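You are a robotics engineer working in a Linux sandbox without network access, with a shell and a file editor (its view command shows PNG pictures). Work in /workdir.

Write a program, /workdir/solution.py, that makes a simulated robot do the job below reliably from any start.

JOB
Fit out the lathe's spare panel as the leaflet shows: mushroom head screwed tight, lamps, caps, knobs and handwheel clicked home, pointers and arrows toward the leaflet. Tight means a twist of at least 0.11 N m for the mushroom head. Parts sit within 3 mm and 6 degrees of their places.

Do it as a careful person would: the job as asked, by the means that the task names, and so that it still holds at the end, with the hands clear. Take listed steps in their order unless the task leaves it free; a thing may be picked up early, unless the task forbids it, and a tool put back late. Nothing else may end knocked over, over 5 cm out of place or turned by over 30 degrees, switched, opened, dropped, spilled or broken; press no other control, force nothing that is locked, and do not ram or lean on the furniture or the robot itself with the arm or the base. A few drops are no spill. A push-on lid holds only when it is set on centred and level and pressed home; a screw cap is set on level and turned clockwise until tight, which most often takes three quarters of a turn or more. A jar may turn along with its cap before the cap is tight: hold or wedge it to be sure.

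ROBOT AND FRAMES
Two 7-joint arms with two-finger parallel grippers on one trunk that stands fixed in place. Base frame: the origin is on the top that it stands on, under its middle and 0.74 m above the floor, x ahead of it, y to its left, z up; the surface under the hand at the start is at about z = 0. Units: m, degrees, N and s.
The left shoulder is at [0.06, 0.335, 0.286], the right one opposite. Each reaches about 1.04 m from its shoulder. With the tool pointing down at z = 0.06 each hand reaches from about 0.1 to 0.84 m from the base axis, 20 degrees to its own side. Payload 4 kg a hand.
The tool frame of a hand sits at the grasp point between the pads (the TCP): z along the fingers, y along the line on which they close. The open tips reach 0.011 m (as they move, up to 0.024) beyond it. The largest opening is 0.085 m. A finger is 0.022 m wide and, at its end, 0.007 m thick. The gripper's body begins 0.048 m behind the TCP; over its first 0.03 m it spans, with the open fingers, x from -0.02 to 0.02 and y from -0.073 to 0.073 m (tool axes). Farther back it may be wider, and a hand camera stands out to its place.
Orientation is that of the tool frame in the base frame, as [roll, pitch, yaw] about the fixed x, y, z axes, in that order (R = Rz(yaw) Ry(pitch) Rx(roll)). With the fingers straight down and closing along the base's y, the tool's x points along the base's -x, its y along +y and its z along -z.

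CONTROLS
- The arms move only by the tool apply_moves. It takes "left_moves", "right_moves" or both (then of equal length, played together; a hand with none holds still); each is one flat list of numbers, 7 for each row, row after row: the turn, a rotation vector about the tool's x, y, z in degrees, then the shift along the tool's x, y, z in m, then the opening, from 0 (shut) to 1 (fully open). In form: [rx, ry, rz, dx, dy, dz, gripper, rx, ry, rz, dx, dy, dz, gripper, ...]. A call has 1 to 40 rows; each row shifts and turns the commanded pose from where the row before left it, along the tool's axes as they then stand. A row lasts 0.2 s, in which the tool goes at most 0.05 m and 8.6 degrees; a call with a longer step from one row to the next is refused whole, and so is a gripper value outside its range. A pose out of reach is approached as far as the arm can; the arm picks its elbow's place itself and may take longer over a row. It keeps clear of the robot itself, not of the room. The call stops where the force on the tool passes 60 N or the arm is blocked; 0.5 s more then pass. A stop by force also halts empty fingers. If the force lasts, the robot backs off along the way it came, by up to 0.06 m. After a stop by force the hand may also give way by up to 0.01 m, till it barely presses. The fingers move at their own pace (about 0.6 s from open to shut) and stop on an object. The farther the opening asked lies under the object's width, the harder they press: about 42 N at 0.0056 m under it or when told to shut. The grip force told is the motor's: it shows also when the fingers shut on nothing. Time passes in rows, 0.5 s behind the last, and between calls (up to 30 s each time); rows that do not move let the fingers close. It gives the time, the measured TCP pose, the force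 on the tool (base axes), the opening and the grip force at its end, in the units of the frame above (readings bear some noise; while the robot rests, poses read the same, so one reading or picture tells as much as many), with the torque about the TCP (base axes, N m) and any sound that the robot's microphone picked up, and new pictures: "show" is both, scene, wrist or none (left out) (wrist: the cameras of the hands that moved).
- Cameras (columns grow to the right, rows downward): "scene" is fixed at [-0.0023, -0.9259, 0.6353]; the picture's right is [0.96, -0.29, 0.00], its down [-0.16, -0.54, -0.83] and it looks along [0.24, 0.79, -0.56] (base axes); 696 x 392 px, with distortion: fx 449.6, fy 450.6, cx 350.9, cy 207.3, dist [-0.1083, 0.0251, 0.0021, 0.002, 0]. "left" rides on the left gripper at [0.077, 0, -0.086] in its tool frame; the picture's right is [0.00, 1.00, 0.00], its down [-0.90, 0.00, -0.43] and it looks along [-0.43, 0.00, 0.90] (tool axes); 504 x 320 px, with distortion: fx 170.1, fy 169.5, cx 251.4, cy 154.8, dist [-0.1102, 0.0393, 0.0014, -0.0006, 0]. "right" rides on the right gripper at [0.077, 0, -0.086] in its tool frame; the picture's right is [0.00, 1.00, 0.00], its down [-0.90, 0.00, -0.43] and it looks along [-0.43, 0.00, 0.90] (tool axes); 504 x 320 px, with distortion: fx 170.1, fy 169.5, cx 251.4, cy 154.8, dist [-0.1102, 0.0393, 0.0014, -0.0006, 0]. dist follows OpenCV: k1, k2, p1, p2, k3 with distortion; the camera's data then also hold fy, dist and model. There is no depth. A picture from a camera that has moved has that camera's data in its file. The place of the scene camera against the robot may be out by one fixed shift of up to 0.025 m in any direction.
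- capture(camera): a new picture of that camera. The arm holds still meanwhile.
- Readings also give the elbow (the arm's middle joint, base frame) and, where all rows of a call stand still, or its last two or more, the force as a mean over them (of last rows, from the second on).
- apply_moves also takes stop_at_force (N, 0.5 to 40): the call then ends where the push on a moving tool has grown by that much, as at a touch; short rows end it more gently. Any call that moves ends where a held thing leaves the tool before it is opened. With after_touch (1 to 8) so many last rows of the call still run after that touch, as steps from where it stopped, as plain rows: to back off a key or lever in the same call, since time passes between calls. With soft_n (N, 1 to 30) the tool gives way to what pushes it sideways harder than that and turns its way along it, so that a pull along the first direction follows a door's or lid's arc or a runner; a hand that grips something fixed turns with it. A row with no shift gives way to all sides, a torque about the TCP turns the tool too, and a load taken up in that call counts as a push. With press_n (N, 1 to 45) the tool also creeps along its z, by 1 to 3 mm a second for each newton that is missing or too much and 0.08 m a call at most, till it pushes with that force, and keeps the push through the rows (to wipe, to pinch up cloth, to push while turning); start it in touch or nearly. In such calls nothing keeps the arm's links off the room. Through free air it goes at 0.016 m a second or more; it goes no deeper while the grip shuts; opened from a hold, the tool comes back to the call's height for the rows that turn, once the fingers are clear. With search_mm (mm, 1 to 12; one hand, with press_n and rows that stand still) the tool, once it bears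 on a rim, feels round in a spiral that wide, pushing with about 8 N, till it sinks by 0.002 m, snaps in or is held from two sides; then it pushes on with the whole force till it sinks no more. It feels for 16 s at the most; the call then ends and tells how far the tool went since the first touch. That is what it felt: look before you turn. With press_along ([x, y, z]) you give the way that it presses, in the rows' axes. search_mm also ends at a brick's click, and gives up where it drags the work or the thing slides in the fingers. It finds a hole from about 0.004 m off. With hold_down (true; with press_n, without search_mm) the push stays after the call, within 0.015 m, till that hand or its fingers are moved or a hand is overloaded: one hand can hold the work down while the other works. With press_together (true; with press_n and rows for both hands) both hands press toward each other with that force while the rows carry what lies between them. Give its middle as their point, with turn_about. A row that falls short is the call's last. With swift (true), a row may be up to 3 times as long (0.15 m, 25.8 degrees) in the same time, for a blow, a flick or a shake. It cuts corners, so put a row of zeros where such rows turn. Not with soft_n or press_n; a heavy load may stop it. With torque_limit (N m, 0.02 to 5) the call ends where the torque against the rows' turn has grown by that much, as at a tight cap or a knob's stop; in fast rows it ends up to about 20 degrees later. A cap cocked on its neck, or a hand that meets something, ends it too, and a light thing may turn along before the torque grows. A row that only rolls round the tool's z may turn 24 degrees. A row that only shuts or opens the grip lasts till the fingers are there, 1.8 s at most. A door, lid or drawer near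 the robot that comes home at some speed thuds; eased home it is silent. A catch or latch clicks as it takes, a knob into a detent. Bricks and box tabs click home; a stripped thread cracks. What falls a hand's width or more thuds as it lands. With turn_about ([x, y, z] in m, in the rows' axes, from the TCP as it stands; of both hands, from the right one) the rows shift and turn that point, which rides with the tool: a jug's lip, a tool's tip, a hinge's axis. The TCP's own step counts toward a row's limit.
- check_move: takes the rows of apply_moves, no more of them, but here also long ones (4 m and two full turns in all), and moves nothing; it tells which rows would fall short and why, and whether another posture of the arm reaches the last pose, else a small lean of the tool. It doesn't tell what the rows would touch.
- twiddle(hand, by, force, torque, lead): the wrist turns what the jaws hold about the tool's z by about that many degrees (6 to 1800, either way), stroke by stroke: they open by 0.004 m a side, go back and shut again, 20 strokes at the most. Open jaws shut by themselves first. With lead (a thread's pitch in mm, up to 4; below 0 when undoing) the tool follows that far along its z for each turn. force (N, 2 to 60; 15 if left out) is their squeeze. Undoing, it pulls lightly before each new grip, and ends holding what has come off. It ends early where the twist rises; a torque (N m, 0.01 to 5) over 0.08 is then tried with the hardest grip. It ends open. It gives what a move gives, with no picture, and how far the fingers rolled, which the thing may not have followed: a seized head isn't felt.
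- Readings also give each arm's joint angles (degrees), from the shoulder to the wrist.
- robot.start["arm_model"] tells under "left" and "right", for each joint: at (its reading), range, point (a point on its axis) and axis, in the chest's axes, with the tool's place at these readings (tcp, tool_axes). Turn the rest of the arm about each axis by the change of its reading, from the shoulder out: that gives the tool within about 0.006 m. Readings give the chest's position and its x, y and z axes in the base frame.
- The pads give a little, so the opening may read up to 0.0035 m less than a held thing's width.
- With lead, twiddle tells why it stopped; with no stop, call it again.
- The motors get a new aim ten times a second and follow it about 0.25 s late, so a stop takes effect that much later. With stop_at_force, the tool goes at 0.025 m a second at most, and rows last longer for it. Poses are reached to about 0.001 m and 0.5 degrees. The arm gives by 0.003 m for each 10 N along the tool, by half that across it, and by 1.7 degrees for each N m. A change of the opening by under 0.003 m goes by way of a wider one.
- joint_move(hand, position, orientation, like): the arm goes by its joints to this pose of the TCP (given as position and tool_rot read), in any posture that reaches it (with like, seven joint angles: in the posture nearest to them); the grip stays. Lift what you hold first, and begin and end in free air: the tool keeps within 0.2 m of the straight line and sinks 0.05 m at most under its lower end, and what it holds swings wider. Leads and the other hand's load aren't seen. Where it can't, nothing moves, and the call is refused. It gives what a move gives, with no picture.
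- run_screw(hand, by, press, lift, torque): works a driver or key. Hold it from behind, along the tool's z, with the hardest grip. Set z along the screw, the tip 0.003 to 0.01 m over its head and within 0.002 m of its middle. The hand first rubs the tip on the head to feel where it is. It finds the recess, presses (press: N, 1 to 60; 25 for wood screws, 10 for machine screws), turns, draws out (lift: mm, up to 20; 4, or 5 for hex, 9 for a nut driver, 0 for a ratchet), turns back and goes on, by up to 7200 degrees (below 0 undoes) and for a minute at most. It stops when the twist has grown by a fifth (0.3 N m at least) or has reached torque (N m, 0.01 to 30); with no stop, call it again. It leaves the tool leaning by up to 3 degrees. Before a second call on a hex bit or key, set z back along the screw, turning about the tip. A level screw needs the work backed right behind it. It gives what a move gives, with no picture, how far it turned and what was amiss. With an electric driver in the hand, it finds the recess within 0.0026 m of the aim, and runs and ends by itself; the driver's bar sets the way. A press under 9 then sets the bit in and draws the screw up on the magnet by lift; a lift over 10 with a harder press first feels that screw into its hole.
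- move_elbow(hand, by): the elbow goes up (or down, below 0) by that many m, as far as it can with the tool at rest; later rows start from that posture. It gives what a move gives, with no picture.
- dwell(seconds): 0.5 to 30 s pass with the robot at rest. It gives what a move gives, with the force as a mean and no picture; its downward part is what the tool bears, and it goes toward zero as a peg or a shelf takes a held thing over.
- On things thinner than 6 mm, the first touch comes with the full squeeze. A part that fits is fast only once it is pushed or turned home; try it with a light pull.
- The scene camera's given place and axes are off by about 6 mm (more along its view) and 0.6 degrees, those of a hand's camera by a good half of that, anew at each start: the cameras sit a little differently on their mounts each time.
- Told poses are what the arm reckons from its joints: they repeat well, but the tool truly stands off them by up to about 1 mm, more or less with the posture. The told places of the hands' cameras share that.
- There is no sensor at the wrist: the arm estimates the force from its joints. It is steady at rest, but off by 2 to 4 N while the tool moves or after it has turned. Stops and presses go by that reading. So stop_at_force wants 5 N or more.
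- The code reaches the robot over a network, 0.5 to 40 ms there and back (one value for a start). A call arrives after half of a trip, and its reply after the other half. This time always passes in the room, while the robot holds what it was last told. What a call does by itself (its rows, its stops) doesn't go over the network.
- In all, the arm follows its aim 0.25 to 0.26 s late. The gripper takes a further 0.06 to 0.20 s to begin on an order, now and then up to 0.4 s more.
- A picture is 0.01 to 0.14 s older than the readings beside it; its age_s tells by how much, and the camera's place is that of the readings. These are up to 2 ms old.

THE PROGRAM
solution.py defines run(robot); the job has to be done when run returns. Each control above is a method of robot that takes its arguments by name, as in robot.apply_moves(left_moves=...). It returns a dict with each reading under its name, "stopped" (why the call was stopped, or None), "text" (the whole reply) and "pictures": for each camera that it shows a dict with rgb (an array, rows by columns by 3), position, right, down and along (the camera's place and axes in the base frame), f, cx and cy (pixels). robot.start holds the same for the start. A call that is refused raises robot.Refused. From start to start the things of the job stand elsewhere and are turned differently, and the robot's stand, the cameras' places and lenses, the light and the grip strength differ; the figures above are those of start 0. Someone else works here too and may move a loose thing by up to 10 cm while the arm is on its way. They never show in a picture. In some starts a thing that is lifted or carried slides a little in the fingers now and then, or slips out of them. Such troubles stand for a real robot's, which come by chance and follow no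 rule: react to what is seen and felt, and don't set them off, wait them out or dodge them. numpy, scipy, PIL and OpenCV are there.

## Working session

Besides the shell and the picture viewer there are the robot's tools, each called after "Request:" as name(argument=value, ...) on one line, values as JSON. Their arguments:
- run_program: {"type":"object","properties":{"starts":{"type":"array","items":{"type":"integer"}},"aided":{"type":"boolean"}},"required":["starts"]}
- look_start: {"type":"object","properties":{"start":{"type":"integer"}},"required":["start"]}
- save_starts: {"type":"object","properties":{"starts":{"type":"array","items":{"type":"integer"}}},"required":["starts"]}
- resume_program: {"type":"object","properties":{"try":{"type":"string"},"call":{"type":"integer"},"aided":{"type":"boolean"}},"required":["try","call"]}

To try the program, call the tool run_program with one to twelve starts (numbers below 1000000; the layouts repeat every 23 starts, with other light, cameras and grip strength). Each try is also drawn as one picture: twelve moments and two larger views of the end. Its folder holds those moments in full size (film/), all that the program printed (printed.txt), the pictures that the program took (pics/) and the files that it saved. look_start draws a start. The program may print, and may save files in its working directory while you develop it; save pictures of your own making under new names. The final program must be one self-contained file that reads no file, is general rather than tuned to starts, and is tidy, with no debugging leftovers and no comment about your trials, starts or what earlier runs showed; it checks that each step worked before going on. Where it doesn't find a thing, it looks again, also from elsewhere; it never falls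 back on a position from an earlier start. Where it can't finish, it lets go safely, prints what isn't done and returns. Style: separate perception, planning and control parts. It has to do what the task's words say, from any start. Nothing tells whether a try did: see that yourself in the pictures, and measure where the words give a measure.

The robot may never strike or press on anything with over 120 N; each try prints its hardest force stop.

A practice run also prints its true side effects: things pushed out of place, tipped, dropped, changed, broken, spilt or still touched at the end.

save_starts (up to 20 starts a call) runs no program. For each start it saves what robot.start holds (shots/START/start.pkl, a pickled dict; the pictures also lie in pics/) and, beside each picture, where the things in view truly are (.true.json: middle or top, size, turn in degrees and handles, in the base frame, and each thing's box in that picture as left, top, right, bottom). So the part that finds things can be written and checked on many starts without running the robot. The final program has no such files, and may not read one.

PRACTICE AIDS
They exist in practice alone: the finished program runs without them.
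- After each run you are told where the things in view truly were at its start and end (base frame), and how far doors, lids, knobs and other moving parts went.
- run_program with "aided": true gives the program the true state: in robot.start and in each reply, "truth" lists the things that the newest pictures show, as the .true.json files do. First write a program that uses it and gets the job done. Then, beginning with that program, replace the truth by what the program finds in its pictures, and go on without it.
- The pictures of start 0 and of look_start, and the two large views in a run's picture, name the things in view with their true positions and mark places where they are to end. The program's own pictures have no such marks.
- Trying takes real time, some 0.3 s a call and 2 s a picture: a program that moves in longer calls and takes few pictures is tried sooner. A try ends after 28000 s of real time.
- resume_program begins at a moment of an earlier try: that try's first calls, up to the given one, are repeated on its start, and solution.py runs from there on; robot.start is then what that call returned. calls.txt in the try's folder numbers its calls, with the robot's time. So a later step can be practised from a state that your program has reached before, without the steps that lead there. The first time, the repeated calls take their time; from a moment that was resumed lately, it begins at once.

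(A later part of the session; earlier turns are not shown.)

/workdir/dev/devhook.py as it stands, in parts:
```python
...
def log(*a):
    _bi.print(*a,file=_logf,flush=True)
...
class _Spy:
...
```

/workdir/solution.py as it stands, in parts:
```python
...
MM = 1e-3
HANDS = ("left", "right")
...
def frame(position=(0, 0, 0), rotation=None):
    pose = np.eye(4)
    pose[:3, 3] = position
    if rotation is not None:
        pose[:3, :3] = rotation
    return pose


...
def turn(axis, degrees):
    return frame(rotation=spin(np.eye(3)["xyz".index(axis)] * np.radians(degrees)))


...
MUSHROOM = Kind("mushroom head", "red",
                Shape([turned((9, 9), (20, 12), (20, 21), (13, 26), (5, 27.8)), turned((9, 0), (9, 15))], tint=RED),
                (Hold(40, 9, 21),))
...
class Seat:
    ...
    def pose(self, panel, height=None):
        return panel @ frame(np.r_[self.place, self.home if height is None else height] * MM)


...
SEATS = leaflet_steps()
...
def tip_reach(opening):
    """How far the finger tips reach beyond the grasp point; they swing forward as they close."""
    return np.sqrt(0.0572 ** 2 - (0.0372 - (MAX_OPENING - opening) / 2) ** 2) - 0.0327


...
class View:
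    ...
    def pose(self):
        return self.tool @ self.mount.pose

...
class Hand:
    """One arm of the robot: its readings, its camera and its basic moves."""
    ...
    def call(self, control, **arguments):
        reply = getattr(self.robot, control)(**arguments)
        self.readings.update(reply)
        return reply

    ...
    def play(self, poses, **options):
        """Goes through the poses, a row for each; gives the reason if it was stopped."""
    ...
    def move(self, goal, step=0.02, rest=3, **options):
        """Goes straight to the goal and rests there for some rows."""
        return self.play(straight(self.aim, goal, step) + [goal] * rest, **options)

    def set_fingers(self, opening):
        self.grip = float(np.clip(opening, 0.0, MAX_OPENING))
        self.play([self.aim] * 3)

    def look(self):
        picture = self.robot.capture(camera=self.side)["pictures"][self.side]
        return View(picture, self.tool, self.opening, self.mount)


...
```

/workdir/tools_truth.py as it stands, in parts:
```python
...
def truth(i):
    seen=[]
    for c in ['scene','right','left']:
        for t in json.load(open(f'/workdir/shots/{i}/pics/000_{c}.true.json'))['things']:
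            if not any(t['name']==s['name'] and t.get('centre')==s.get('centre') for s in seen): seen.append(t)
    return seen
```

```bash
cd /workdir && cat src/p2_view.py src/p3_find.py src/p5_control.py
```

```text
# ======================================================================================
# Perception
# ======================================================================================

@dataclass
class Mount:
    """Where a hand's camera sits in its tool frame."""
    pose: np.ndarray = field(default_factory=CAMERA_IN_TOOL.copy)
    calibrated: bool = False


class View:
    """A picture of a hand's camera, with the pose and opening of the hand that took it."""

    def __init__(self, picture, tool, opening, mount):
        self.rgb = np.asarray(picture["rgb"], np.float32)
        self.focal = np.array([picture["f"], picture.get("fy", picture["f"])], float)
        self.centre = np.array([picture["cx"], picture["cy"]]) - 0.5
        self.distortion = np.asarray(picture.get("dist", np.zeros(5)), float)
        self.tool, self.opening, self.mount = tool, opening, mount

    @property
    def pose(self):
        return self.tool @ self.mount.pose

    @property
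    def eye(self):
        return self.pose[:3, 3]

    def pixels(self, points):
        """The pixels of points given in the camera's frame."""
        flat = points[..., :2] / np.maximum(points[..., 2:], 1e-3)
        x, y = flat[..., 0], flat[..., 1]
        k1, k2, p1, p2, k3 = self.distortion
        r2 = np.minimum(x * x + y * y, 4.5)
        scale = 1 + r2 * (k1 + r2 * (k2 + r2 * k3))
        bent = np.stack([x * scale + 2 * p1 * x * y + p2 * (r2 + 2 * x * x),
                         y * scale + 2 * p2 * x * y + p1 * (r2 + 2 * y * y)], -1)
        return np.clip(bent * self.focal + self.centre, -3000, 3000)

    def project(self, points):
        return self.pixels(carry(inverse(self.pose), points))

    def depth(self, points):
        return (np.asarray(points) - self.eye) @ self.pose[:3, 2]

    @cached_property
    def open_sky(self):
        """1 where the picture is clear of its border and of the hand."""
        mask = np.zeros(self.rgb.shape[:2], np.uint8)
        mask[2:-2, 2:-2] = 1
        for solid in hand_solids(round(self.opening / MM))[:7]:
            points = carry(inverse(CAMERA_IN_TOOL), solid * MM)
            rays = points / np.maximum(points[:, 2:], 0.01)
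            hull = rays[ConvexHull(rays[:, :2]).vertices]
            border = np.vstack([np.linspace(a, b, 12) for a, b in zip(hull, np.roll(hull, -1, axis=0))])
            cv2.fillPoly(mask, [self.pixels(border).round().astype(np.int32)], 0)
        return cv2.erode(mask, np.ones((7, 7), np.uint8))

    @cached_property
    def slopes(self):
        smooth = cv2.GaussianBlur(self.rgb, (0, 0), 0.7)
        return [cv2.Sobel(smooth, cv2.CV_32F, dx, 1 - dx, ksize=3, scale=1 / 8) for dx in (1, 0)]

    def sees(self, points):
        """Which points are inside the picture and not behind the hand."""
        pixels = self.project(points)
        seen = np.all((pixels > 3) & (pixels < np.array(self.rgb.shape[1::-1]) - 4), axis=1) & (self.depth(points) > 0.02)
        doubtful = np.flatnonzero(seen & (sample(self.open_sky, pixels) == 0))
        if len(doubtful):
            local = carry(inverse(self.tool), points[doubtful])
            for planes in hand_planes(round(self.opening / MM)):
                seen[doubtful] &= ~ray_hits(planes, local, self.mount.pose[:3, 3], 1.2 * MM)
        return seen


def sample(image, pixels, method=cv2.INTER_LINEAR):
    flat = np.asarray(pixels, np.float32).reshape(-1, 2)
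    width = min(max(len(flat), 1), 1024)
    padded = np.vstack([flat, np.zeros((-len(flat) % width if len(flat) else 1, 2), np.float32)])
    values = cv2.remap(image, padded.reshape(-1, width, 2), None, method)
    return values.reshape(len(padded), -1)[:len(flat)].reshape(np.shape(pixels)[:-1] + image.shape[2:])


def edge_strength(slopes, tints):
    """How strongly colour slopes speak for edges: along the tint where one is known, else in any way."""
    along_tint = np.maximum(np.sum(slopes * tints, -1), 0.0)
    return np.where(np.any(tints != 0, -1), along_tint, np.linalg.norm(slopes, axis=-1))


class Edges:
    """The edges of a shape that one view should show, and where it does show them."""

    def __init__(self, view, shape, pose, hidden=None):
        self.view = view
        points, tangents, outward, lengths, tints = shape.edges(carry(inverse(pose), view.eye))
        world = carry(pose, points)
        keep = view.sees(world)
        if hidden is not None:
            keep &= ~hidden(world, view.eye)
        self.points, self.tints = points[keep], tints[keep]
        self.pixels = view.project(world[keep])
        step = 0.1 * MM
        run = view.project(carry(pose, self.points + step * tangents[keep])) - self.pixels
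        out = view.project(carry(pose, self.points + step * outward[keep])) - self.pixels
        normals = unit(run[:, ::-1] * [1, -1])
        self.normals = normals * np.sign(np.sum(normals * out, 1))[:, None]
        self.lengths = np.linalg.norm(run, axis=1) / step * lengths[keep]
        self.found, self.weights = self.pixels, np.zeros(len(self.points))

    def search(self, reach):
        """Looks for the edges up to `reach` pixels to either side."""
        step = 0.25
        offsets = np.arange(-reach - 0.75, reach + 0.76, step)
        spots = self.pixels[:, None] + offsets[None, :, None] * self.normals[:, None]
        aside = 0.6 * self.normals[:, None, ::-1] * [1, -1]
        profile = sum(sample(self.view.rgb, spots + side * aside, cv2.INTER_CUBIC) for side in (-1, 1)) / 2
        strength = edge_strength((profile[:, :-6] - profile[:, 6:]) / (6 * step), self.tints[:, None])
        offsets = offsets[3:-3]
        rows = np.arange(len(strength))
        middle = strength[:, 1:-1]
        peaks = middle * (middle >= strength[:, :-2]) * (middle > strength[:, 2:])
        best = np.argmax(np.sqrt(peaks) * np.exp(-0.5 * (offsets[1:-1] / reach) ** 2), axis=1)
        before, peak, after = (strength[rows, best + k] for k in range(3))
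        fine = (after - before) / (2 * np.maximum(2 * peak - before - after, 1e-6))
        self.found = self.pixels + (offsets[best + 1] + step * np.clip(fine, -0.5, 0.5))[:, None] * self.normals
        self.weights = self.lengths * credit(peaks[rows, best])
        return self

    def misses(self, in_camera):
        """The distances in pixels from the edges found, for a pose of the shape in the camera's frame."""
        return np.sum((self.view.pixels(carry(in_camera, self.points)) - self.found) * self.normals, 1)


def credit(strength):
    """0 for a slope within the picture's grain, toward 1 for a plain edge."""
    return strength ** 2 / (strength ** 2 + 7.0 ** 2)


def robust_fit(misses, weights, spreads, start, tolerance):
    """The parameters, expected within `spreads` of zero, that bring most `misses` to zero."""
    values = np.array(start, float)
    for _ in range(4):
        base = misses(values)
        slopes = np.stack([(misses(values + step) - base) / 0.01 for step in 0.01 * np.diag(spreads)], 1)
        scaled = np.zeros(len(values))
        for _ in range(4):
            trust = weights / (1 + ((base + slopes @ scaled) / tolerance) ** 2) ** 2 / 0.5 ** 2
            normal = slopes.T @ (trust[:, None] * slopes) + np.eye(len(values))
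            scaled = -np.linalg.solve(normal, slopes.T @ (trust * base) + values / spreads)
        values = values + scaled * spreads
        if np.abs(slopes @ scaled).max(initial=0) < 0.1:
            break
    return values


def nudge(values):
    """A small pose change: three shifts, then a rotation vector."""
    return frame(values[:3], spin(values[3:6]))


def slide(pose, values):
    """A pose shifted along the base axes and turned about its own upright."""
    return frame(pose[:3, 3] + values[:3], spin(UP * values[3]) @ pose[:3, :3])


def fit_pose(views, shape, place, spreads, reaches, hidden=None):
    """Fits `place(parameters)` to the edges; gives the pose, the share of edges met and their length."""
    values = np.zeros(len(spreads))
    for reach in reaches:
        edges = [Edges(view, shape, place(values), hidden).search(reach) for view in views]
        cameras = [inverse(view.pose) for view in views]

        def misses(trial):
            pose = place(trial)
            return np.concatenate([e.misses(camera @ pose) for e, camera in zip(edges, cameras)])

        weights = np.concatenate([e.weights for e in edges])
        values = robust_fit(misses, weights, np.asarray(spreads), values, 0.6 * reach)
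    length = sum(e.lengths.sum() for e in edges)
    return place(values), np.sum(weights * np.exp(-0.5 * (misses(values) / 0.7) ** 2)) / max(length, 1.0), length


def calibrate(views, panel, hidden=None):
    """Finds the panel's pose together with the mount of the camera that took all the views."""
    spreads = np.r_[[10 * MM] * 2, 0.7 * MM, 0.05, [3 * MM] * 3, [np.radians(0.4)] * 3, [0.3 * MM] * 3 * len(views)]
    values = np.zeros(len(spreads))
    mount = views[0].mount
    tools = [inverse(view.tool) for view in views]

    def panel_in(trial, index):
        return shift(*trial[10 + 3 * index:13 + 3 * index]) @ slide(panel, trial)

    def misses(trial):
        camera = inverse(CAMERA_IN_TOOL @ nudge(trial[4:10]))
        return np.concatenate([e.misses(camera @ tools[i] @ panel_in(trial, i)) for i, e in enumerate(edges)])

    for reach in (7, 4, 2.5, 1.5):
        mount.pose = CAMERA_IN_TOOL @ nudge(values[4:10])
        edges = [Edges(view, PANEL, panel_in(values, i), hidden).search(reach) for i, view in enumerate(views)]
        weights = np.concatenate([e.weights for e in edges])
        values = robust_fit(misses, weights, spreads, values, 0.6 * reach)
    mount.pose = CAMERA_IN_TOOL @ nudge(values[4:10])
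    share = np.sum(weights * np.exp(-0.5 * (misses(values) / 0.7) ** 2)) / max(sum(e.lengths.sum() for e in edges), 1.0)
    return slide(panel, values), share


def grid(xs, ys, z=0.0):
    return np.stack(np.broadcast_arrays(xs[:, None], ys[None, :], z), -1)


def hues(rgb):
    """How far red, green, blue and yellow stand out in each pixel, whatever the brightness."""
    red, green, blue = np.moveaxis(np.log(rgb + 0.08), -1, 0)
    return {"red": red - np.maximum(green, blue), "green": green - np.maximum(red, blue),
            "blue": blue - np.maximum(red, green), "yellow": np.minimum(red, green) - blue}


def panel_guesses(view):
    """Poses at which the panel's coloured prints lie on matching colours."""
    step = 3 * MM
    points = grid(np.arange(-0.2, 1.1, step), np.arange(-0.9, 0.9, step), PANEL_TOP)
    pixels = view.project(points)
    clear = (sample(view.open_sky, pixels) > 0) & (view.depth(points) > 0.05)
    white = np.percentile(view.rgb[view.open_sky > 0], 70, axis=0)
    colours = {name: cv2.GaussianBlur(np.float32(ramp(hue, 0.12, 0.45) * clear), (0, 0), 4)
               for name, hue in hues(sample(view.rgb, pixels) / white).items()}
    colours["blue"] = np.maximum(colours["blue"] - cv2.GaussianBlur(colours["blue"], (0, 0), 8), 0)
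    prints = [("green", START), ("red", HOLD), ("blue", JOG), ("yellow", RESET), ("yellow", BADGE)]
    guesses = []
    for row, column in peaks_of(colours["red"], 9, 0.02)[:20]:
        poses = [frame(points[row, column]) @ turn("z", angle) @ shift(-HOLD[0] * MM, -HOLD[1] * MM)
                 for angle in range(0, 360, 2)]
        score = 0
        for name, place in prints:
            spots = np.array([carry(pose, np.r_[place, 0] * MM) for pose in poses])
            cells = (spots - points[0, 0])[:, 1::-1] / step
            score = score + np.log(np.minimum(sample(colours[name], cells), 0.4) + 0.01)
        guesses.append((score.max(), poses[np.argmax(score)]))
    return [pose for _, pose in sorted(guesses, key=lambda guess: -guess[0])[:2]]


def peaks_of(scores, size, floor):
    """The cells of the local maxima above `floor`, the highest first."""
    cells = np.argwhere((scores == maximum_filter(scores, size)) & (scores > floor))
    return cells[np.argsort(-scores[tuple(cells.T)])]


def find_panel(views):
    best, most = None, 60.0
    for view in views:
        for guess in panel_guesses(view):
            pose, share, length = fit_pose([view], PANEL, lambda values: slide(guess, values),
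                                           [0.01, 0.01, 1e-6, 0.1], (5, 3, 2, 1.5))
            if share > 0.45 and share * length > most:
                best, most = pose, share * length
    return best


def find_leaflet(views, panel):
    """The leaflet's pose, from its dark pictures on the white sheet somewhere behind the panel."""
    def ring_of(outline, scale):
        corners = outline.mean(0) + scale * (outline - outline.mean(0))
        return np.vstack([corners, (corners + np.roll(corners, 1, axis=0)) / 2])

    dark, light = (carry(LEAFLET_FACE, at_height(np.vstack([ring_of(p, scale) for p in LEAFLET_PICTURES]), 0) * MM)
                   for scale in (0.8, 1.25))
    places = carry(panel, grid(np.arange(-0.25, 0.25, 0.008), np.arange(0.14, 0.45, 0.008), -PANEL_TOP)).reshape(-1, 3)
    guesses = []
    for angle in range(-40, 41, 4):
        rotation = turn("z", heading(panel) + angle)[:3, :3]
        total, count = 0.0, 12.0
        for view in views:
            brightness = np.log(view.rgb.mean(2) + 10)
            inner, outer = (view.project(places[:, None] + points @ rotation.T) for points in (dark, light))
            seen = sample(view.open_sky, inner) * sample(view.open_sky, outer)
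            contrast = np.clip(sample(brightness, outer) - sample(brightness, inner), -0.5, 0.5)
            total, count = total + (seen * contrast).sum(1), count + seen.sum(1)
        guesses.append(((total / count).max(), frame(places[np.argmax(total / count)], rotation)))
    best, most = None, 80.0
    for _, guess in sorted(guesses, key=lambda guess: -guess[0])[:4]:
        face, share, length = fit_pose(views, LEAFLET, lambda values: slide(guess, values) @ LEAFLET_FACE,
                                       [0.02, 0.02, 1e-6, 0.1], (5, 4, 3, 2))
        if share > 0.3 and share * length > most:
            best, most = face @ inverse(LEAFLET_FACE), share * length
    return best


# ======================================================================================
# Control
# ======================================================================================

class Setback(Exception):
    """A step did not work out; the job looks again and has another go."""


class Hand:
    """One arm of the robot: its readings, its camera and its basic moves."""

    def __init__(self, robot, side, readings):
        self.robot, self.side, self.readings = robot, side, readings
        self.mount = Mount()
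        self.aim = self.tool
        self.grip = self.opening
        self.sounds = ""

    def read(self, name):
        return np.asarray(self.readings[f"{self.side}_{name}"], float)

    @property
    def tool(self):
        return frame(self.read("position"), Rotation.from_euler("xyz", self.read("tool_rot"), degrees=True).as_matrix())

    @property
    def joints(self):
        return np.radians(self.read("joint angles"))

    @property
    def opening(self):
        return float(np.clip(self.read("opening"), 0.0, MAX_OPENING))

    @property
    def force(self):
        return self.read("contact_force")

    def call(self, control, **arguments):
        reply = getattr(self.robot, control)(**arguments)
        self.readings.update(reply)
        return reply

    def rows(self, poses):
        """The rows that lead from the commanded pose through the poses."""
        numbers = []
        for before, after in zip([self.aim] + poses, poses):
            step = inverse(before) @ after
            numbers += [*np.degrees(rotation_vector(step[:3, :3])), *step[:3, 3], self.grip / MAX_OPENING]
        return {f"{self.side}_moves": [float(number) for number in numbers]}

    def play(self, poses, **options):
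        """Goes through the poses, a row for each; gives the reason if it was stopped."""
        for first in range(0, len(poses), 40):
            stretch = poses[first:first + 40]
            stopped = self.call("apply_moves", **self.rows(stretch), **options)["stopped"]
            self.aim = stretch[-1]
            if stopped or "press_n" in options or "soft_n" in options:
                self.aim = self.tool
            if stopped:
                return stopped
        return None

    def move(self, goal, step=0.02, rest=3, **options):
        """Goes straight to the goal and rests there for some rows."""
        return self.play(straight(self.aim, goal, step) + [goal] * rest, **options)

    def set_fingers(self, opening):
        self.grip = float(np.clip(opening, 0.0, MAX_OPENING))
        self.play([self.aim] * 3)

    def look(self):
        picture = self.robot.capture(camera=self.side)["pictures"][self.side]
        return View(picture, self.tool, self.opening, self.mount)


def straight(start, goal, step, degrees=7.0):
    """The poses after `start` on the straight way to `goal`."""
    vector = rotation_vector(start[:3, :3].T @ goal[:3, :3])
    count = int(np.ceil(max(distance(start, goal) / step, angle_between(start, goal) / degrees, 1)))
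    return [frame(start[:3, 3] + share * (goal[:3, 3] - start[:3, 3]), start[:3, :3] @ spin(share * vector))
            for share in np.arange(1, count + 1) / count]
```

```bash
cd /workdir && cat dev/lib.py dev/devhook.py dev/e5.py dev/t5.py tools_truth.py
```

```text
import glob,pickle,time,sys,os
for _f in sorted(glob.glob('/workdir/src/p*.py')): exec(compile(open(_f).read(),_f,'exec'))
np.set_printoptions(precision=2,suppress=True,linewidth=170)
def oldviews(run,mounts):
    out=[]
    for l in pickle.load(open(f'/workdir/runs/{run}/log.pkl','rb')):
        h=l['hand']; r=l['read']
        v=View(l['pic'],frame(r[h+'_position'],Rotation.from_euler('xyz',r[h+'_tool_rot'],degrees=True).as_matrix()),r[h+'_opening'],mounts[h]); v.tag=l['tag']; v.hand=h; out.append(v)
    return out
def crop(v,shape,pose,n=220,pad=1.25,hidden=None,draw=True,gamma=.65):
    uv=v.project(carry(pose,np.vstack([shape.corners,shape.points]))); c=(uv.min(0)+uv.max(0))/2; half=max((uv.max(0)-uv.min(0)).max()/2*pad,12); k=n/2/half
    g=(np.arange(n)-n/2+.5)/k; im=sample(v.rgb,np.stack(np.meshgrid(g+c[0],g+c[1]),-1),cv2.INTER_CUBIC)
    im=np.ascontiguousarray((255*(im.clip(0,255)/255)**gamma).astype(np.uint8)[...,::-1])
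    if draw:
        for p in (Edges(v,shape,pose,hidden).pixels-c)*k+n/2-.5:
            x,y=np.round(p).astype(int)
            if 0<=x<n-1 and 0<=y<n-1: im[y,x:x+2]=(255,0,255)
    return im
def sheet(ims,cols,name='v/a.png'):
    ims=list(ims); ims+=[np.zeros_like(ims[0])]*(-len(ims)%cols)
    cv2.imwrite('/workdir/'+name,np.vstack([np.hstack(ims[i:i+cols]) for i in range(0,len(ims),cols)]))
def show(T): return np.r_[T[:3,3]*1e3,np.degrees(rotation_vector(T[:3,:3]))]
def loadviews(run,own=True):
    run=glob.glob(f'/workdir/runs/{run}*')[0]
    out=[]; f=open(run+'/views.pkl','rb'); M={h:Mount() for h in HANDS}
    while True:
        try: d=pickle.load(f)
        except Exception: break
        v=View(d['pic'],d['tool'],d['opening'],M[d['side']]); v.side=d['side']; v.truth=d['truth']; v.call=d['call']; v.index=len(out); out.append(v)
        if own: M[d['side']].pose=d['mount']
    return out,M

# ---- development harness (not part of the solution) ----
import pickle as _pk, builtins as _bi, time as _tm
_logf=open('log.txt','w')
def log(*a):
    _bi.print(*a,file=_logf,flush=True)
np.set_printoptions(precision=2,suppress=True,linewidth=170)
def show(T): return np.r_[T[:3,3]*1e3,np.degrees(rotation_vector(T[:3,:3]))]
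class _Spy:
    KNOWN=('stopped','text','time','pictures','truth','chest','left_','right_','taken','joints allow')
    def __init__(s,r): s.r=r; s.start=r.start; s.Refused=r.Refused; s.n=0; s.truth=r.start.get('truth'); s.last=r.start
    def __getattr__(s,name):
        def f(**kw):
            s.n+=1
            side=kw.get('hand') or kw.get('camera') or ('left' if 'left_moves' in kw else 'right')
            opts={k:(np.round(v,3).tolist() if not isinstance(v,(str,bool)) else v) for k,v in kw.items() if not k.endswith('_moves') and k not in('hand','camera')}
            try: r=getattr(s.r,name)(**kw)
            except Exception as e:
                log(f'#{s.n}',name,side,opts,'REFUSED',e); raise
            if r.get('truth'): s.truth=r['truth']
            extra={k:v for k,v in r.items() if not any(w in k for w in s.KNOWN)}
            extra.update({k:v for k,v in r.items() if k.startswith(side+'_') and k[len(side)+1:] not in('position','tool_rot','contact_force','moment','opening','grip_force','joint angles','elbow','mean force')})
            if 'time' in r:
                s.last=r
                log(f"#{s.n} {r['time']} {name[:5]} {side[0]} n{len(kw.get(side+'_moves',[]))//7}",opts or '',np.array(r[side+'_position'])*1e3,r[side+'_tool_rot'],'F',r.get(side+'_mean force',r[side+'_contact_force']),'Mz',r[side+'_moment'][2],'w',round(r[side+'_opening']*1e3,1),np.round(r[side+'_joint angles']).astype(int).tolist(),'STOP '+r['stopped'] if r['stopped'] else '',extra or '')
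            elif name!='capture' and 'every row' not in r['text']: log(f'#{s.n}',name,r['text'][:300])
            return r
        return f
_viewf=open('views.pkl','wb'); _nv=[0]
_look=Hand.look
def _look2(self):
    v=_look(self); v.index=_nv[0]; _nv[0]+=1
    _pk.dump(dict(pic=dict(rgb=v.rgb.astype(np.uint8),f=v.focal[0],fy=v.focal[1],cx=v.centre[0]+.5,cy=v.centre[1]+.5,dist=v.distortion),tool=v.tool,opening=v.opening,side=self.side,mount=self.mount.pose,truth=self.robot.truth,call=self.robot.n),_viewf); _viewf.flush()
    log(f'#{self.robot.n} view',v.index,self.side)
    return v
Hand.look=_look2
DOWN=turn('x',180)
def run(robot):
    robot=_Spy(robot); rd=dict(robot.start); H={s:Hand(robot,s,rd) for s in HANDS}
    panel=frame((.2944,-.2002,.045))@turn('z',-90)
    D=lambda x,y,z,a:frame((x,y,z))@turn('z',a)@DOWN
    L,R=H['left'],H['right']
    def pick(h,x,y,a,hold):
        w=hold.width*MM; z=hold.bottom*MM+tip_reach(w); h.grip=min(w+.016,.085)
        h.move(D(x,y,.13,a),.045,0); h.move(D(x,y,.075,a)); h.look(); h.move(D(x,y,z,a),.01); h.look(); h.set_fingers(0); h.move(D(x,y,.13,a)); h.look(); return z
    def put(h,seat,z,a,off=(0,0)):
        log('=====',seat.label,'zero at TCP z',round((z+.045)*1e3,1))
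        x,y=seat.pose(panel)[:2,3]+np.array(off)*MM
        h.move(D(x,y,.13,a),.04,0); h.move(D(x,y,z+.045+(seat.entry+5)*MM,a),.01); h.look()
        h.move(D(x,y,z+.045+(seat.home-4)*MM,a),.002,0,stop_at_force=6); h.call('dwell',seconds=.5)
    def press(h,*fs):
        for f in fs: h.play([h.aim]*8,press_n=f)
    def pull(h):
        h.play([h.aim]*5,press_n=1); h.move(raised(h.aim,.0015),.001)
    def leave(h):
        h.set_fingers(h.opening+.012); h.look(); T=h.tool; T[2,3]=.13; h.move(T); h.look()
        log([(t['name'],t['centre'],t['yaw'],t['tilt'],t['foot_top_z']) for t in robot.truth if .04<t['centre'][2]<.12])
    R.move(D(.25,-.55,.33,90),.045); L.move(D(.42,.17,.25,-100),.045)
    for a in (-170,-90,0,60): L.move(D(.29,-.17,.13,a),.045); L.look()
    L.move(D(.35,0,.15,-60),.045)
    z=pick(L,.4685,.061,-90,STOP_COLLAR.holds[0]); put(L,SEATS[0],z,-90); leave(L)
    z=pick(L,.302,.032,-90,MUSHROOM.holds[0]); put(L,SEATS[2],z,-90); L.play([L.aim]*5,press_n=8,search_mm=3); L.look()
    for i in range(3): L.call('twiddle',hand='left',by=360,force=20,torque=.16,lead=1.5); log([(t['centre'],t['yaw'],t['tilt'],t['foot_top_z']) for t in robot.truth if 'mush' in t['name']])
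    L.aim=L.tool; leave(L)
    z=pick(L,.353,.169,-90,LAMP.holds[0]); put(L,SEATS[3],z,-90); press(L,8,12,16,22); pull(L); leave(L)
    z=pick(L,.416,.227,-90,GREEN_CAP.holds[0]); put(L,SEATS[5],z,-90); press(L,8,12,16,22,30); pull(L); leave(L)
    z=pick(L,.138,-.135,-32,JOG_CAP.holds[0]); put(L,SEATS[7],z,-90); press(L,8,12,16,22,30); pull(L); leave(L)
    z=pick(L,.4035,-.168,7,RESET_CAP.holds[0]); put(L,SEATS[8],z,90,(1.5,1)); L.play([L.aim]*5,press_n=20,search_mm=4); pull(L); leave(L)
    L.move(D(.35,.3,.3,0),.045)
    z=pick(R,.3683,-.4493,90,SCALE_RING.holds[0]); put(R,SEATS[1],z,90); leave(R)
    z=pick(R,.3873,-.5466,-11,MODE_KNOB.holds[0]); R.move(D(.35,-.35,.13,90),.04); put(R,SEATS[9],z,180); press(R,8,12,16,22,30); pull(R); leave(R)
    z=pick(R,.2591,-.4621,95,HANDWHEEL.holds[0]); put(R,SEATS[11],z,0); press(R,8,12,16,22,30); pull(R); leave(R)
from dev.lib import *
from tools_truth import truth
rel=[]
for i in list(range(25))+[46]:
    s=pickle.load(open(f'shots/{i}/start.pkl','rb'))
    V=[View(s['pictures'][h],Hand(None,h,s).tool,.085,Mount()) for h in HANDS]
    t=time.time(); p=find_panel(V); T=truth(i); L=[t for t in T if t['name']=='leaflet'][0]; Lt=frame([*L['centre'][:2],0])@turn('z',L['yaw'])
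    if p is None: print(i,None); continue
    l=find_leaflet(V,p); N=[t for t in T if t['name']=='notebook']
    print(i,show(p)[[0,1,5]].round(),'leaf rel',show(inverse(p)@Lt)[[0,1,5]].round(),'err',None if l is None else show(inverse(l)@Lt)[[0,1,5]].round(),'nb',[(carry(inverse(p),n['centre'])[:2]*1e3).round() for n in N],round(time.time()-t,1))
    rel+=[carry(inverse(p),t['centre']) for t in T if t['size'][0]<.1]
print(np.min(rel,0),np.max(rel,0))
import json,pickle,numpy as np
def truth(i):
    seen=[]
    for c in ['scene','right','left']:
        for t in json.load(open(f'/workdir/shots/{i}/pics/000_{c}.true.json'))['things']:
            if not any(t['name']==s['name'] and t.get('centre')==s.get('centre') for s in seen): seen.append(t)
    return seen
```

```bash
cd /workdir && python3 -c "
from tools_truth import truth
for t in truth(0): print(t)
import pickle
s=pickle.load(open('shots/0/start.pkl','rb'))
print(s.keys()); print(s['arm_model'])
print({k:v for k,v in s['pictures']['left'].items() if k!='rgb'})
"; ls runs/008_start0; ls runs/008_start0/film; head -c 6000 runs/008_start0/log.txt
```

```text
{'name': 'stop collar', 'centre': [0.469, 0.061, 0.005], 'size': [0.056, 0.056, 0.01], 'yaw': -146.0, 'tilt': 0, 'foot_top_z': [0.0, 0.01], 'box': [400, 165, 420, 177]}
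{'name': 'scale ring', 'centre': [0.368, -0.449, 0.005], 'size': [0.058, 0.058, 0.01], 'yaw': 178.0, 'tilt': 0, 'foot_top_z': [0.0, 0.01], 'box': [451, 297, 484, 323]}
{'name': 'mushroom head', 'centre': [0.302, 0.032, 0.014], 'size': [0.04, 0.04, 0.028], 'yaw': 161.0, 'tilt': 0, 'foot_top_z': [0.0, 0.028], 'box': [349, 175, 364, 189]}
{'name': 'pilot lamp', 'centre': [0.353, 0.169, 0.011], 'size': [0.012, 0.012, 0.022], 'yaw': -171.0, 'tilt': 0, 'foot_top_z': [0.0, 0.022], 'box': [357, 154, 361, 161]}
{'name': 'button cap', 'centre': [0.416, 0.227, 0.015], 'size': [0.03, 0.03, 0.029], 'yaw': -103.0, 'tilt': 0, 'foot_top_z': [0.0, 0.029], 'box': [368, 139, 378, 152]}
{'name': 'pilot lamp', 'centre': [0.204, -0.182, 0.011], 'size': [0.012, 0.012, 0.022], 'yaw': -9.0, 'tilt': 0, 'foot_top_z': [0.0, 0.022], 'box': [341, 234, 346, 243]}
{'name': 'button cap', 'centre': [0.137, 0.123, 0.015], 'size': [0.03, 0.03, 0.029], 'yaw': 76.0, 'tilt': 0, 'foot_top_z': [0.0, 0.029]}
{'name': 'mode knob', 'centre': [0.387, -0.547, 0.013], 'size': [0.034, 0.034, 0.026], 'yaw': 79.0, 'tilt': 0, 'foot_top_z': [0.0, 0.026], 'box': [494, 335, 516, 357]}
{'name': 'feed knob', 'centre': [0.356, -0.371, 0.013], 'size': [0.034, 0.034, 0.026], 'yaw': 116.0, 'tilt': 0, 'foot_top_z': [0.0, 0.026], 'box': [434, 270, 453, 290]}
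{'name': 'jog key cap', 'centre': [0.138, -0.135, 0.008], 'size': [0.022, 0.022, 0.015], 'yaw': -32.0, 'tilt': 0, 'foot_top_z': [0.0, 0.015], 'box': [312, 227, 316, 238]}
{'name': 'reset key cap', 'centre': [0.404, -0.168, 0.008], 'size': [0.022, 0.022, 0.015], 'yaw': -173.0, 'tilt': 0, 'foot_top_z': [0.0, 0.015], 'box': [419, 215, 429, 225]}
{'name': 'handwheel', 'centre': [0.259, -0.462, 0.015], 'size': [0.048, 0.048, 0.03], 'yaw': 5.0, 'tilt': 0, 'foot_top_z': [0.0, 0.03], 'box': [403, 315, 431, 340]}
{'name': 'leaflet', 'centre': [0.572, -0.225, 0.133], 'size': [0.42, 0.193, 0.265], 'yaw': -81.0, 'tilt': 0, 'foot_top_z': [0.0, 0.265], 'box': [416, 85, 623, 294]}
{'name': 'notebook', 'centre': [0.62, 0.3, 0.007], 'size': [0.155, 0.21, 0.013], 'yaw': -96.0, 'tilt': 0, 'foot_top_z': [0.0, 0.013], 'box': [388, 117, 452, 144]}
dict_keys(['stopped', 'text', 'time', 'left_position', 'left_tool_rot', 'left_contact_force', 'left_moment', 'left_opening', 'left_grip_force', 'left_joint angles', 'left_elbow', 'right_position', 'right_tool_rot', 'right_contact_force', 'right_moment', 'right_opening', 'right_grip_force', 'right_joint angles', 'right_elbow', 'chest position', 'chest axes', 'pictures', 'arm_model'])
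{'left': {'at': [-1.74, 15.67, -33.26, 88.27, 8.71, 78.63, 147.73], 'range': [[-175.0, 175.0], [-126.0, 126.0], [-175.0, 175.0], [2.0, 145.0], [-175.0, 175.0], [-117.0, 117.0], [-175.0, 175.0]], 'point': [[0.06, 0.33, -0.1283], [0.0598, 0.3354, 0.0], [0.1165, 0.3435, 0.2026], [0.1701, 0.3398, 0.4061], [0.3397, 0.2253, 0.366], [0.4274, 0.1697, 0.3452], [0.4274, 0.1696, 0.1777]], 'axis': [[0.0, 0.0, -1.0], [-0.0303, 0.9995, 0.0], [0.27, 0.0082, 0.9628], [0.5024, 0.8518, -0.1482], [0.8291, -0.5232, -0.1968], [0.5337, 0.8456, 0.0003], [0.0005, 0.0001, -1.0]], 'slides': [False, False, False, False, False, False, False], 'tcp': [0.4275, 0.1696, 0.0357], 'tool_axes': [[-1.0, -0.0003, -0.0005], [-0.0003, 1.0, 0.0001], [0.0005, 0.0001, -1.0]]}, 'right': {'at': [-12.49, 16.29, -46.73, 84.87, 11.79, 84.02, 145.73], 'range': [[-175.0, 175.0], [-126.0, 126.0], [-175.0, 175.0], [2.0, 145.0], [-175.0, 175.0], [-117.0, 117.0], [-175.0, 175.0]], 'point': [[0.06, -0.33, -0.1283], [0.0588, -0.3352, 0.0], [0.1151, -0.3542, 0.202], [0.1693, -0.3618, 0.4052], [0.337, -0.2396, 0.3845], [0.4239, -0.1801, 0.3733], [0.4235, -0.1799, 0.2059]], 'axis': [[0.0, 0.0, 1.0], [0.2163, 0.9763, 0.0], [-0.2738, 0.0607, -0.9599], [-0.5341, 0.8204, 0.2042], [-0.8212, -0.5608, 0.1056], [-0.5639, 0.8258, 0.001], [0.0018, 0.0, 1.0]], 'slides': [False, False, False, False, False, False, False], 'tcp': [0.4232, -0.1799, 0.0638], 'tool_axes': [[-1.0, -0.0009, 0.0018], [-0.0009, 1.0, 0.0], [-0.0018, 0.0, -1.0]]}}
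{'position': array([0.3506, 0.1696, 0.4072]), 'right': array([ 9.e-04,  1.e+00, -6.e-04]), 'down': array([ 9.027e-01, -6.000e-04,  4.304e-01]), 'along': array([ 0.4304, -0.001 , -0.9027]), 'f': 170.1, 'cx': 251.4, 'cy': 154.8, 'fy': 169.5, 'dist': array([-0.1102,  0.0393,  0.0014, -0.0006,  0.    ]), 'model': 'radial', 'age_s': 0.029}
calls.txt
film
film.png
log.txt
pics
printed.txt
solution.py
views.pkl
00_0s.png
01_21s.png
02_38s.png
03_62s.png
04_91s.png
05_110s.png
06_133s.png
07_159s.png
08_189s.png
09_237s.png
10_279s.png
11_323s.png
#1 3.7 apply r n16  [ 249.1 -550.8  329.6] [180.0, 0.2, 89.9] F [1.88, -3.7, 0.46] Mz -0.21 w 85.2 [-55, -2, -5, 104, 0, 78, 140]  
#2 7.2 apply l n15  [420.4 170.3 249.5] [179.8, 0.2, -100.0] F [0.03, -2.75, 0.85] Mz -0.29 w 85.2 [9, 16, -19, 99, 6, 66, 70]  
#3 10.6 apply l n14  [ 290.2 -170.4  129.4] [-179.8, 0.0, -169.8] F [0.19, -0.4, 0.63] Mz -0.13 w 85.2 [47, 47, -34, 78, 27, 63, 85]  
#4 view 0 left
#5 14.1 apply l n15  [ 290.6 -170.3  129.9] [-179.9, 0.0, -90.0] F [0.57, -1.71, 1.44] Mz -0.38 w 85.2 [57, 43, -14, 78, 11, 60, 17]  
#6 view 1 left
#7 17.8 apply l n16  [ 290.5 -170.6  128.9] [-180.0, 0.1, 0.0] F [0.16, -1.97, 0.68] Mz -0.31 w 85.2 [71, 42, 10, 79, -8, 60, -59]  
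#8 view 2 left
#9 20.7 apply l n12  [ 290.6 -169.9  129.4] [179.9, 0.0, 60.0] F [-1.55, -1.4, 1.64] Mz -0.27 w 85.2 [79, 43, 25, 80, -19, 61, -111]  
#10 view 3 left
#11 25.4 apply l n21  [350.3  -0.5 149.6] [-179.9, -0.2, -59.8] F [-0.3, -2.55, 0.11] Mz -0.39 w 85.2 [45, 28, -6, 102, 3, 51, 8]  
#12 26.9 apply l n5  [468.7  61.3 129.2] [179.9, 0.0, -90.2] F [-0.2, -1.3, 1.7] Mz -0.26 w 72.3 [25, 36, -13, 92, 9, 53, 49]  
#13 28.6 apply l n6  [468.3  61.3  74.6] [-179.9, 0.0, -90.0] F [0.86, -2.42, -0.31] Mz -0.21 w 72.3 [26, 41, -12, 96, 11, 45, 48]  
#14 view 4 left
#15 30.9 apply l n9  [468.6  60.8  21.3] [-179.9, 0.0, -90.0] F [0.47, -2.4, 0.58] Mz -0.23 w 72.3 [27, 46, -10, 97, 12, 38, 46]  
#16 view 5 left
#17 32.4 apply l n3  [468.7  60.8  21.4] [-179.9, 0.1, -90.0] F [0.07, -2.32, 1.42] Mz -0.26 w 54.9 [27, 46, -10, 97, 12, 38, 46]  
#18 34.7 apply l n9  [468.9  61.2 129.1] [-179.9, 0.1, -90.0] F [-0.94, -1.65, 0.93] Mz -0.16 w 54.9 [26, 36, -12, 92, 9, 53, 49]  
#19 view 6 left
===== stop collar zero at TCP z 66.8
#20 36.5 apply l n6  [328.2 -92.1 128.9] [-179.9, 0.1, -90.0] F [-2.5, 0.0, 2.8] Mz -0.24 w 54.9 [50, 37, -12, 90, 10, 54, 25]  
#21 38.4 apply l n7  [328.7 -92.1  95.5] [-179.9, 0.1, -90.0] F [1.24, -2.74, 0.19] Mz -0.1 w 54.9 [50, 40, -12, 92, 10, 49, 24]  
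#22 view 7 left
#23 42.2 apply l n17 {'stop_at_force': 6} [328.5 -92.2  66.4] [-179.9, 0.1, -90.0] F [-3.3, 1.5, 2.9] Mz -0.06 w 54.9 [50, 42, -11, 93, 11, 45, 23] STOP stopped in row 17 (left hand): the force on the tool changed by as much as was asked; the commanded pose now lies on the row's line, as far along as the tool got 
#24 43.2 dwell r n0 {'seconds': 0.5} [ 249.2 -550.8  329.6] [180.0, 0.2, 89.9] F [2.26, -1.45, 0.69] Mz -0.14 w 85.2 [-55, -2, -5, 104, 0, 78, 140]  
#25 44.7 apply l n3  [328.5 -92.2  66.4] [-179.9, 0.1, -90.0] F [-3.22, 1.98, 2.35] Mz -0.09 w 66.9 [50, 42, -11, 93, 11, 45, 23]  
#26 view 8 left
#27 46.6 apply l n7  [329.1 -92.3 129.8] [-179.9, 0.1, -90.0] F [-1.13, 1.98, 2.26] Mz -0.02 w 66.9 [49, 37, -13, 90, 10, 54, 24]  
#28 view 9 left
[('stop collar', [0.328, -0.092, 0.05], -146.0, 0, [0.045, 0.055])]
#29 47.7 apply l n3  [301.7  32.5 130.1] [-179.8, -0.2, -90.0] F [-1.4, 1.2, 1.0] Mz -0.14 w 56.1 [40, 25, -15, 113, 9, 43, 30]  
#30 49.4 apply l n6  [301.5  32.   74.8] [-179.9, 0.1, -90.0] F [-2.77, 0.19, -0.56] Mz -0.01 w 56.1 [42, 31, -12, 116, 12, 34, 28]  
#31 view 10 left
#32 51.6 apply l n8  [301.7  31.9  31.9] [-179.9, 0.1, -90.0] F [-0.62, 1.41, 1.19] Mz 0.01 w 56.1 [44, 37, -10, 118, 14, 26, 26]  
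#33 view 11 left
#34 53.3 apply l n3  [301.7  31.8  31.9] [-179.9, 0.0, -90.0] F [-0.27, 1.15, 0.64] Mz -0.03 w 0.0 [44, 37, -10, 118, 14, 26, 26]  
#35 55.4 apply l n8  [302.   31.8 130.1] [-179.9, 0.0, -90.0] F [-2.92, 1.65, 1.3] Mz -0.07 w 0.0 [39, 25, -15, 113, 10, 43, 30]  
#36 view 12 left
===== mushroom head zero at TCP z 76.6
#37 56.7 apply l n4  [328.8 -93.1 130.6] [180.0, 0.2, -90.0] F [-1.7, 2.0, 0.6] Mz -0.22 w 0.0 [49, 37, -13, 90, 10, 54, 24]  
#38 58.4 apply l n6  [328.5 -92.3 106.8] [-179.9, 0.0, -90.0] F [-2.82, 2.07, 1.51] Mz -0.23 w 0.0 [50, 39, -13, 92, 10, 51, 24]  
#39 view 13 left
#40 60.9 apply l n11 {'stop_at_force': 6} [328.7 -92.4  93.6] [-179.9, 0.1, -90.0] F [2.1, -1.8, 0.8] Mz 0.1 w 0.0 [50, 40, -13, 92, 11, 49, 24] STOP stopped in row 10 (left hand): the force on the tool changed by as much as was asked; the commanded pose now lies on the row's line, as far along as the tool got 
#41 61.9 dwell r n0 {'seconds': 0.5} [ 249.2 -550.8  329.6] [180.0, 0.2, 89.9] F [1.73, -3.13, 1.47] Mz -0.23 w 85.2 [-54, -2, -5, 104, 0, 78, 140]  
#42 79.0 apply l n5 {'press_n': 8, 'search_mm': 3} [333.1 -92.1  93.5] [179.9, 0.0, -90.0] F [-2.13, 0.22, 6.98] Mz 0.01 w 0.0 [49, 40, -13, 92, 11, 49, 24]  {'the left tool went since the first touch': [0.0043, 0.0006, 0.0]}
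#43 view 14 left
#44 81.0 twidd l n0 {'by': 360, 'force': 20, 'torque': 0.16, 'lead': 1.5} [333.  -92.1  93.6] [180.0, -0.1, -89.9] F [-0.31, -2.22, 0.59] Mz -0.06 w 0.0 [49, 40, -13, 92, 11, 49, 24] STOP the jaws are shut, and hold nothing {'fingers rolled': 0.0, 'strokes': 0}
[([0.241, -0.022, 0.014], 162.0, 0, [0.0, 0.028])]
#45 83.0 twidd l n0 {'by': 360, 'force': 20, 'torque': 0.16, 'lead': 1.5} [333.  -92.1  93.6] [180.0, -0.1, -89.9] F [-0.2, -2.3, -0.08] Mz -0.05 w 0.0 [49, 40, -13, 92, 11, 49, 24] STOP the jaws are shut, and hold nothing {'fingers rolled': 0.0, 'strokes': 0}
[([0.241, -0.022, 0.014], 162.0, 0, [0.0, 0.028])]
#46 85.0 twidd l n0 {'by': 360, 'force': 20, 'torque': 0.16, 'lead': 1.5} [333.  -92.1  93.6] [180.0, -0.1, -89.9] F [-0.02, -2.52, -0.43] Mz -0.07 w 0.0 [49, 40, -13, 92, 11, 49, 24] STOP the jaws are shut, and hold nothing {'fingers rolled': 0.0, 'strokes': 0}
[([0.241, -0.022, 0.014], 162.0, 0, [0.0, 0.028])]
#47 86.3 apply l n3  [332.9 -92.1  93.9] [180.0, -0.1, -89.9] F [0.53, -2.19, 1.64] Mz 0.03 w 12.0 [49, 40, -13, 92, 11, 49, 24]  
#48 view 15 left
#49 87.8 apply l n5  [333.2 -91.4 129.7] [180.0, -0.1, -89.9] F [-0.92, -0.43, -0.28] Mz 0.08 w 12.0 [48, 37, -14, 90, 10, 54, 25]  
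#50 view 16 left
[('stop collar', [0.328, -0.092, 0.05], -146.0, 0, [0.045, 0.055])]
#51 89.7 apply l n6  [353.4 170.3 130.1] [-179.9, -0.2, -89.9] F [1.0, -1.5, 0.3] Mz 0.17 w 27.9 [16, 20, -16, 122, 8, 39, 53]
```

View /workdir/start0/pics/000_scene.png

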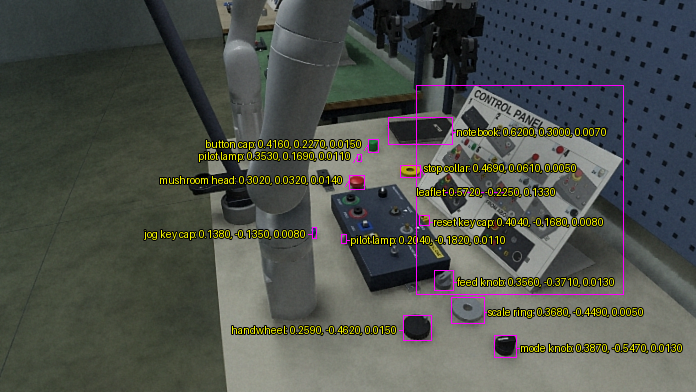

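View /workdir/start0/pics/000_right.png

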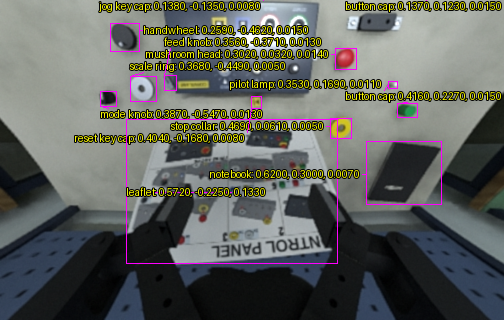

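```bash
cd /workdir && cat > dev/e6.py <<'EOF'
DOWN=turn('x',180)
def run(robot):
    robot=_Spy(robot); rd=dict(robot.start); H={s:Hand(robot,s,rd) for s in HANDS}
    panel=frame((.2944,-.2002,.045))@turn('z',-90)
    D=lambda x,y,z,a:frame((x,y,z))@turn('z',a)@DOWN
    L,R=H['left'],H['right']
    def tr(): log([(t['centre'],t['yaw'],t['tilt'],t['foot_top_z']) for t in robot.truth if 'mush' in t['name']])
    def pick(h,x,y,a,hold):
        w=hold.width*MM; z=hold.bottom*MM+tip_reach(w); h.grip=min(w+.016,.085)
        h.move(D(x,y,.13,a),.045,0); h.move(D(x,y,.075,a)); h.look(); h.move(D(x,y,z,a),.01); h.look(); h.set_fingers(0); h.move(D(x,y,.13,a)); h.look(); return z
    def put(h,seat,z,a,off=(0,0)):
        log('=====',seat.label,'zero at TCP z',round((z+.045)*1e3,1))
        x,y=seat.pose(panel)[:2,3]+np.array(off)*MM
        h.move(D(x,y,.13,a),.04,0); h.move(D(x,y,z+.045+(seat.entry+5)*MM,a),.01); h.look(); tr()
        h.move(D(x,y,z+.045+(seat.home-4)*MM,a),.002,0,stop_at_force=6); h.look(); tr()
    def leave(h):
        h.set_fingers(h.opening+.012); h.look(); T=h.tool; T[2,3]=.13; h.move(T); h.look(); tr()
    z=pick(L,.241,-.022,-90,MUSHROOM.holds[0]); put(L,SEATS[2],z,-90); L.play([L.aim]*5,press_n=6); L.look(); tr()
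    for i in range(6):
        r=L.call('twiddle',hand='left',by=240,force=20,torque=.16,lead=1.5); log(r['text']); L.look(); tr()
    L.aim=L.tool; leave(L)
EOF
cat src/p*.py dev/devhook.py dev/e6.py > solution.py; sed -n 30,40p runs/008_start0/calls.txt
```

```text
30 49.4 s apply_moves
31 49.5 s capture
32 51.6 s apply_moves
33 51.6 s capture
34 53.3 s apply_moves
35 55.4 s apply_moves
36 55.4 s capture
37 56.7 s apply_moves
38 58.4 s apply_moves
39 58.4 s capture
40 60.9 s apply_moves
```

Request:
resume_program(try="008_start0", call=35, aided=true)

```text
start 0: the program ran to its end; ended at 202 s after 31 calls; force stops 0; side effects: none; picture: runs/009_start0/film.png
truly, at the start (base frame, m): stop collar middle [0.469, 0.061, 0.005], turned -146.0 degrees; scale ring middle [0.368, -0.449, 0.005], turned 178.0 degrees; mushroom head middle [0.302, 0.032, 0.014], turned 161.0 degrees; pilot lamp middle [0.353, 0.169, 0.011], turned -171.0 degrees; button cap middle [0.416, 0.227, 0.015], turned -103.0 degrees; pilot lamp middle [0.204, -0.182, 0.011], turned -9.0 degrees; button cap middle [0.137, 0.123, 0.015], turned 76.0 degrees; mode knob middle [0.387, -0.547, 0.013], turned 79.0 degrees; feed knob middle [0.356, -0.371, 0.013], turned 116.0 degrees; jog key cap middle [0.138, -0.135, 0.008], turned -32.0 degrees; reset key cap middle [0.404, -0.168, 0.008], turned -173.0 degrees; handwheel middle [0.259, -0.462, 0.015], turned 5.0 degrees; leaflet middle [0.572, -0.225, 0.133], turned -81.0 degrees; notebook middle [0.62, 0.3, 0.007], turned -96.0 degrees
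truly, at the end (base frame, m): stop collar middle [0.328, -0.092, 0.05], turned -146.0 degrees; scale ring middle [0.368, -0.449, 0.005], turned 178.0 degrees; mushroom head middle [0.329, -0.092, 0.073], turned 164.0 degrees; pilot lamp middle [0.353, 0.169, 0.011], turned -171.0 degrees; pilot lamp middle [0.204, -0.182, 0.011], turned -9.0 degrees; mode knob middle [0.387, -0.547, 0.013], turned 79.0 degrees; feed knob middle [0.356, -0.371, 0.013], turned 116.0 degrees; jog key cap middle [0.138, -0.135, 0.008], turned -32.0 degrees; reset key cap middle [0.404, -0.168, 0.008], turned -173.0 degrees; handwheel middle [0.259, -0.462, 0.015], turned 5.0 degrees; leaflet middle [0.572, -0.225, 0.133], turned -81.0 degrees
```

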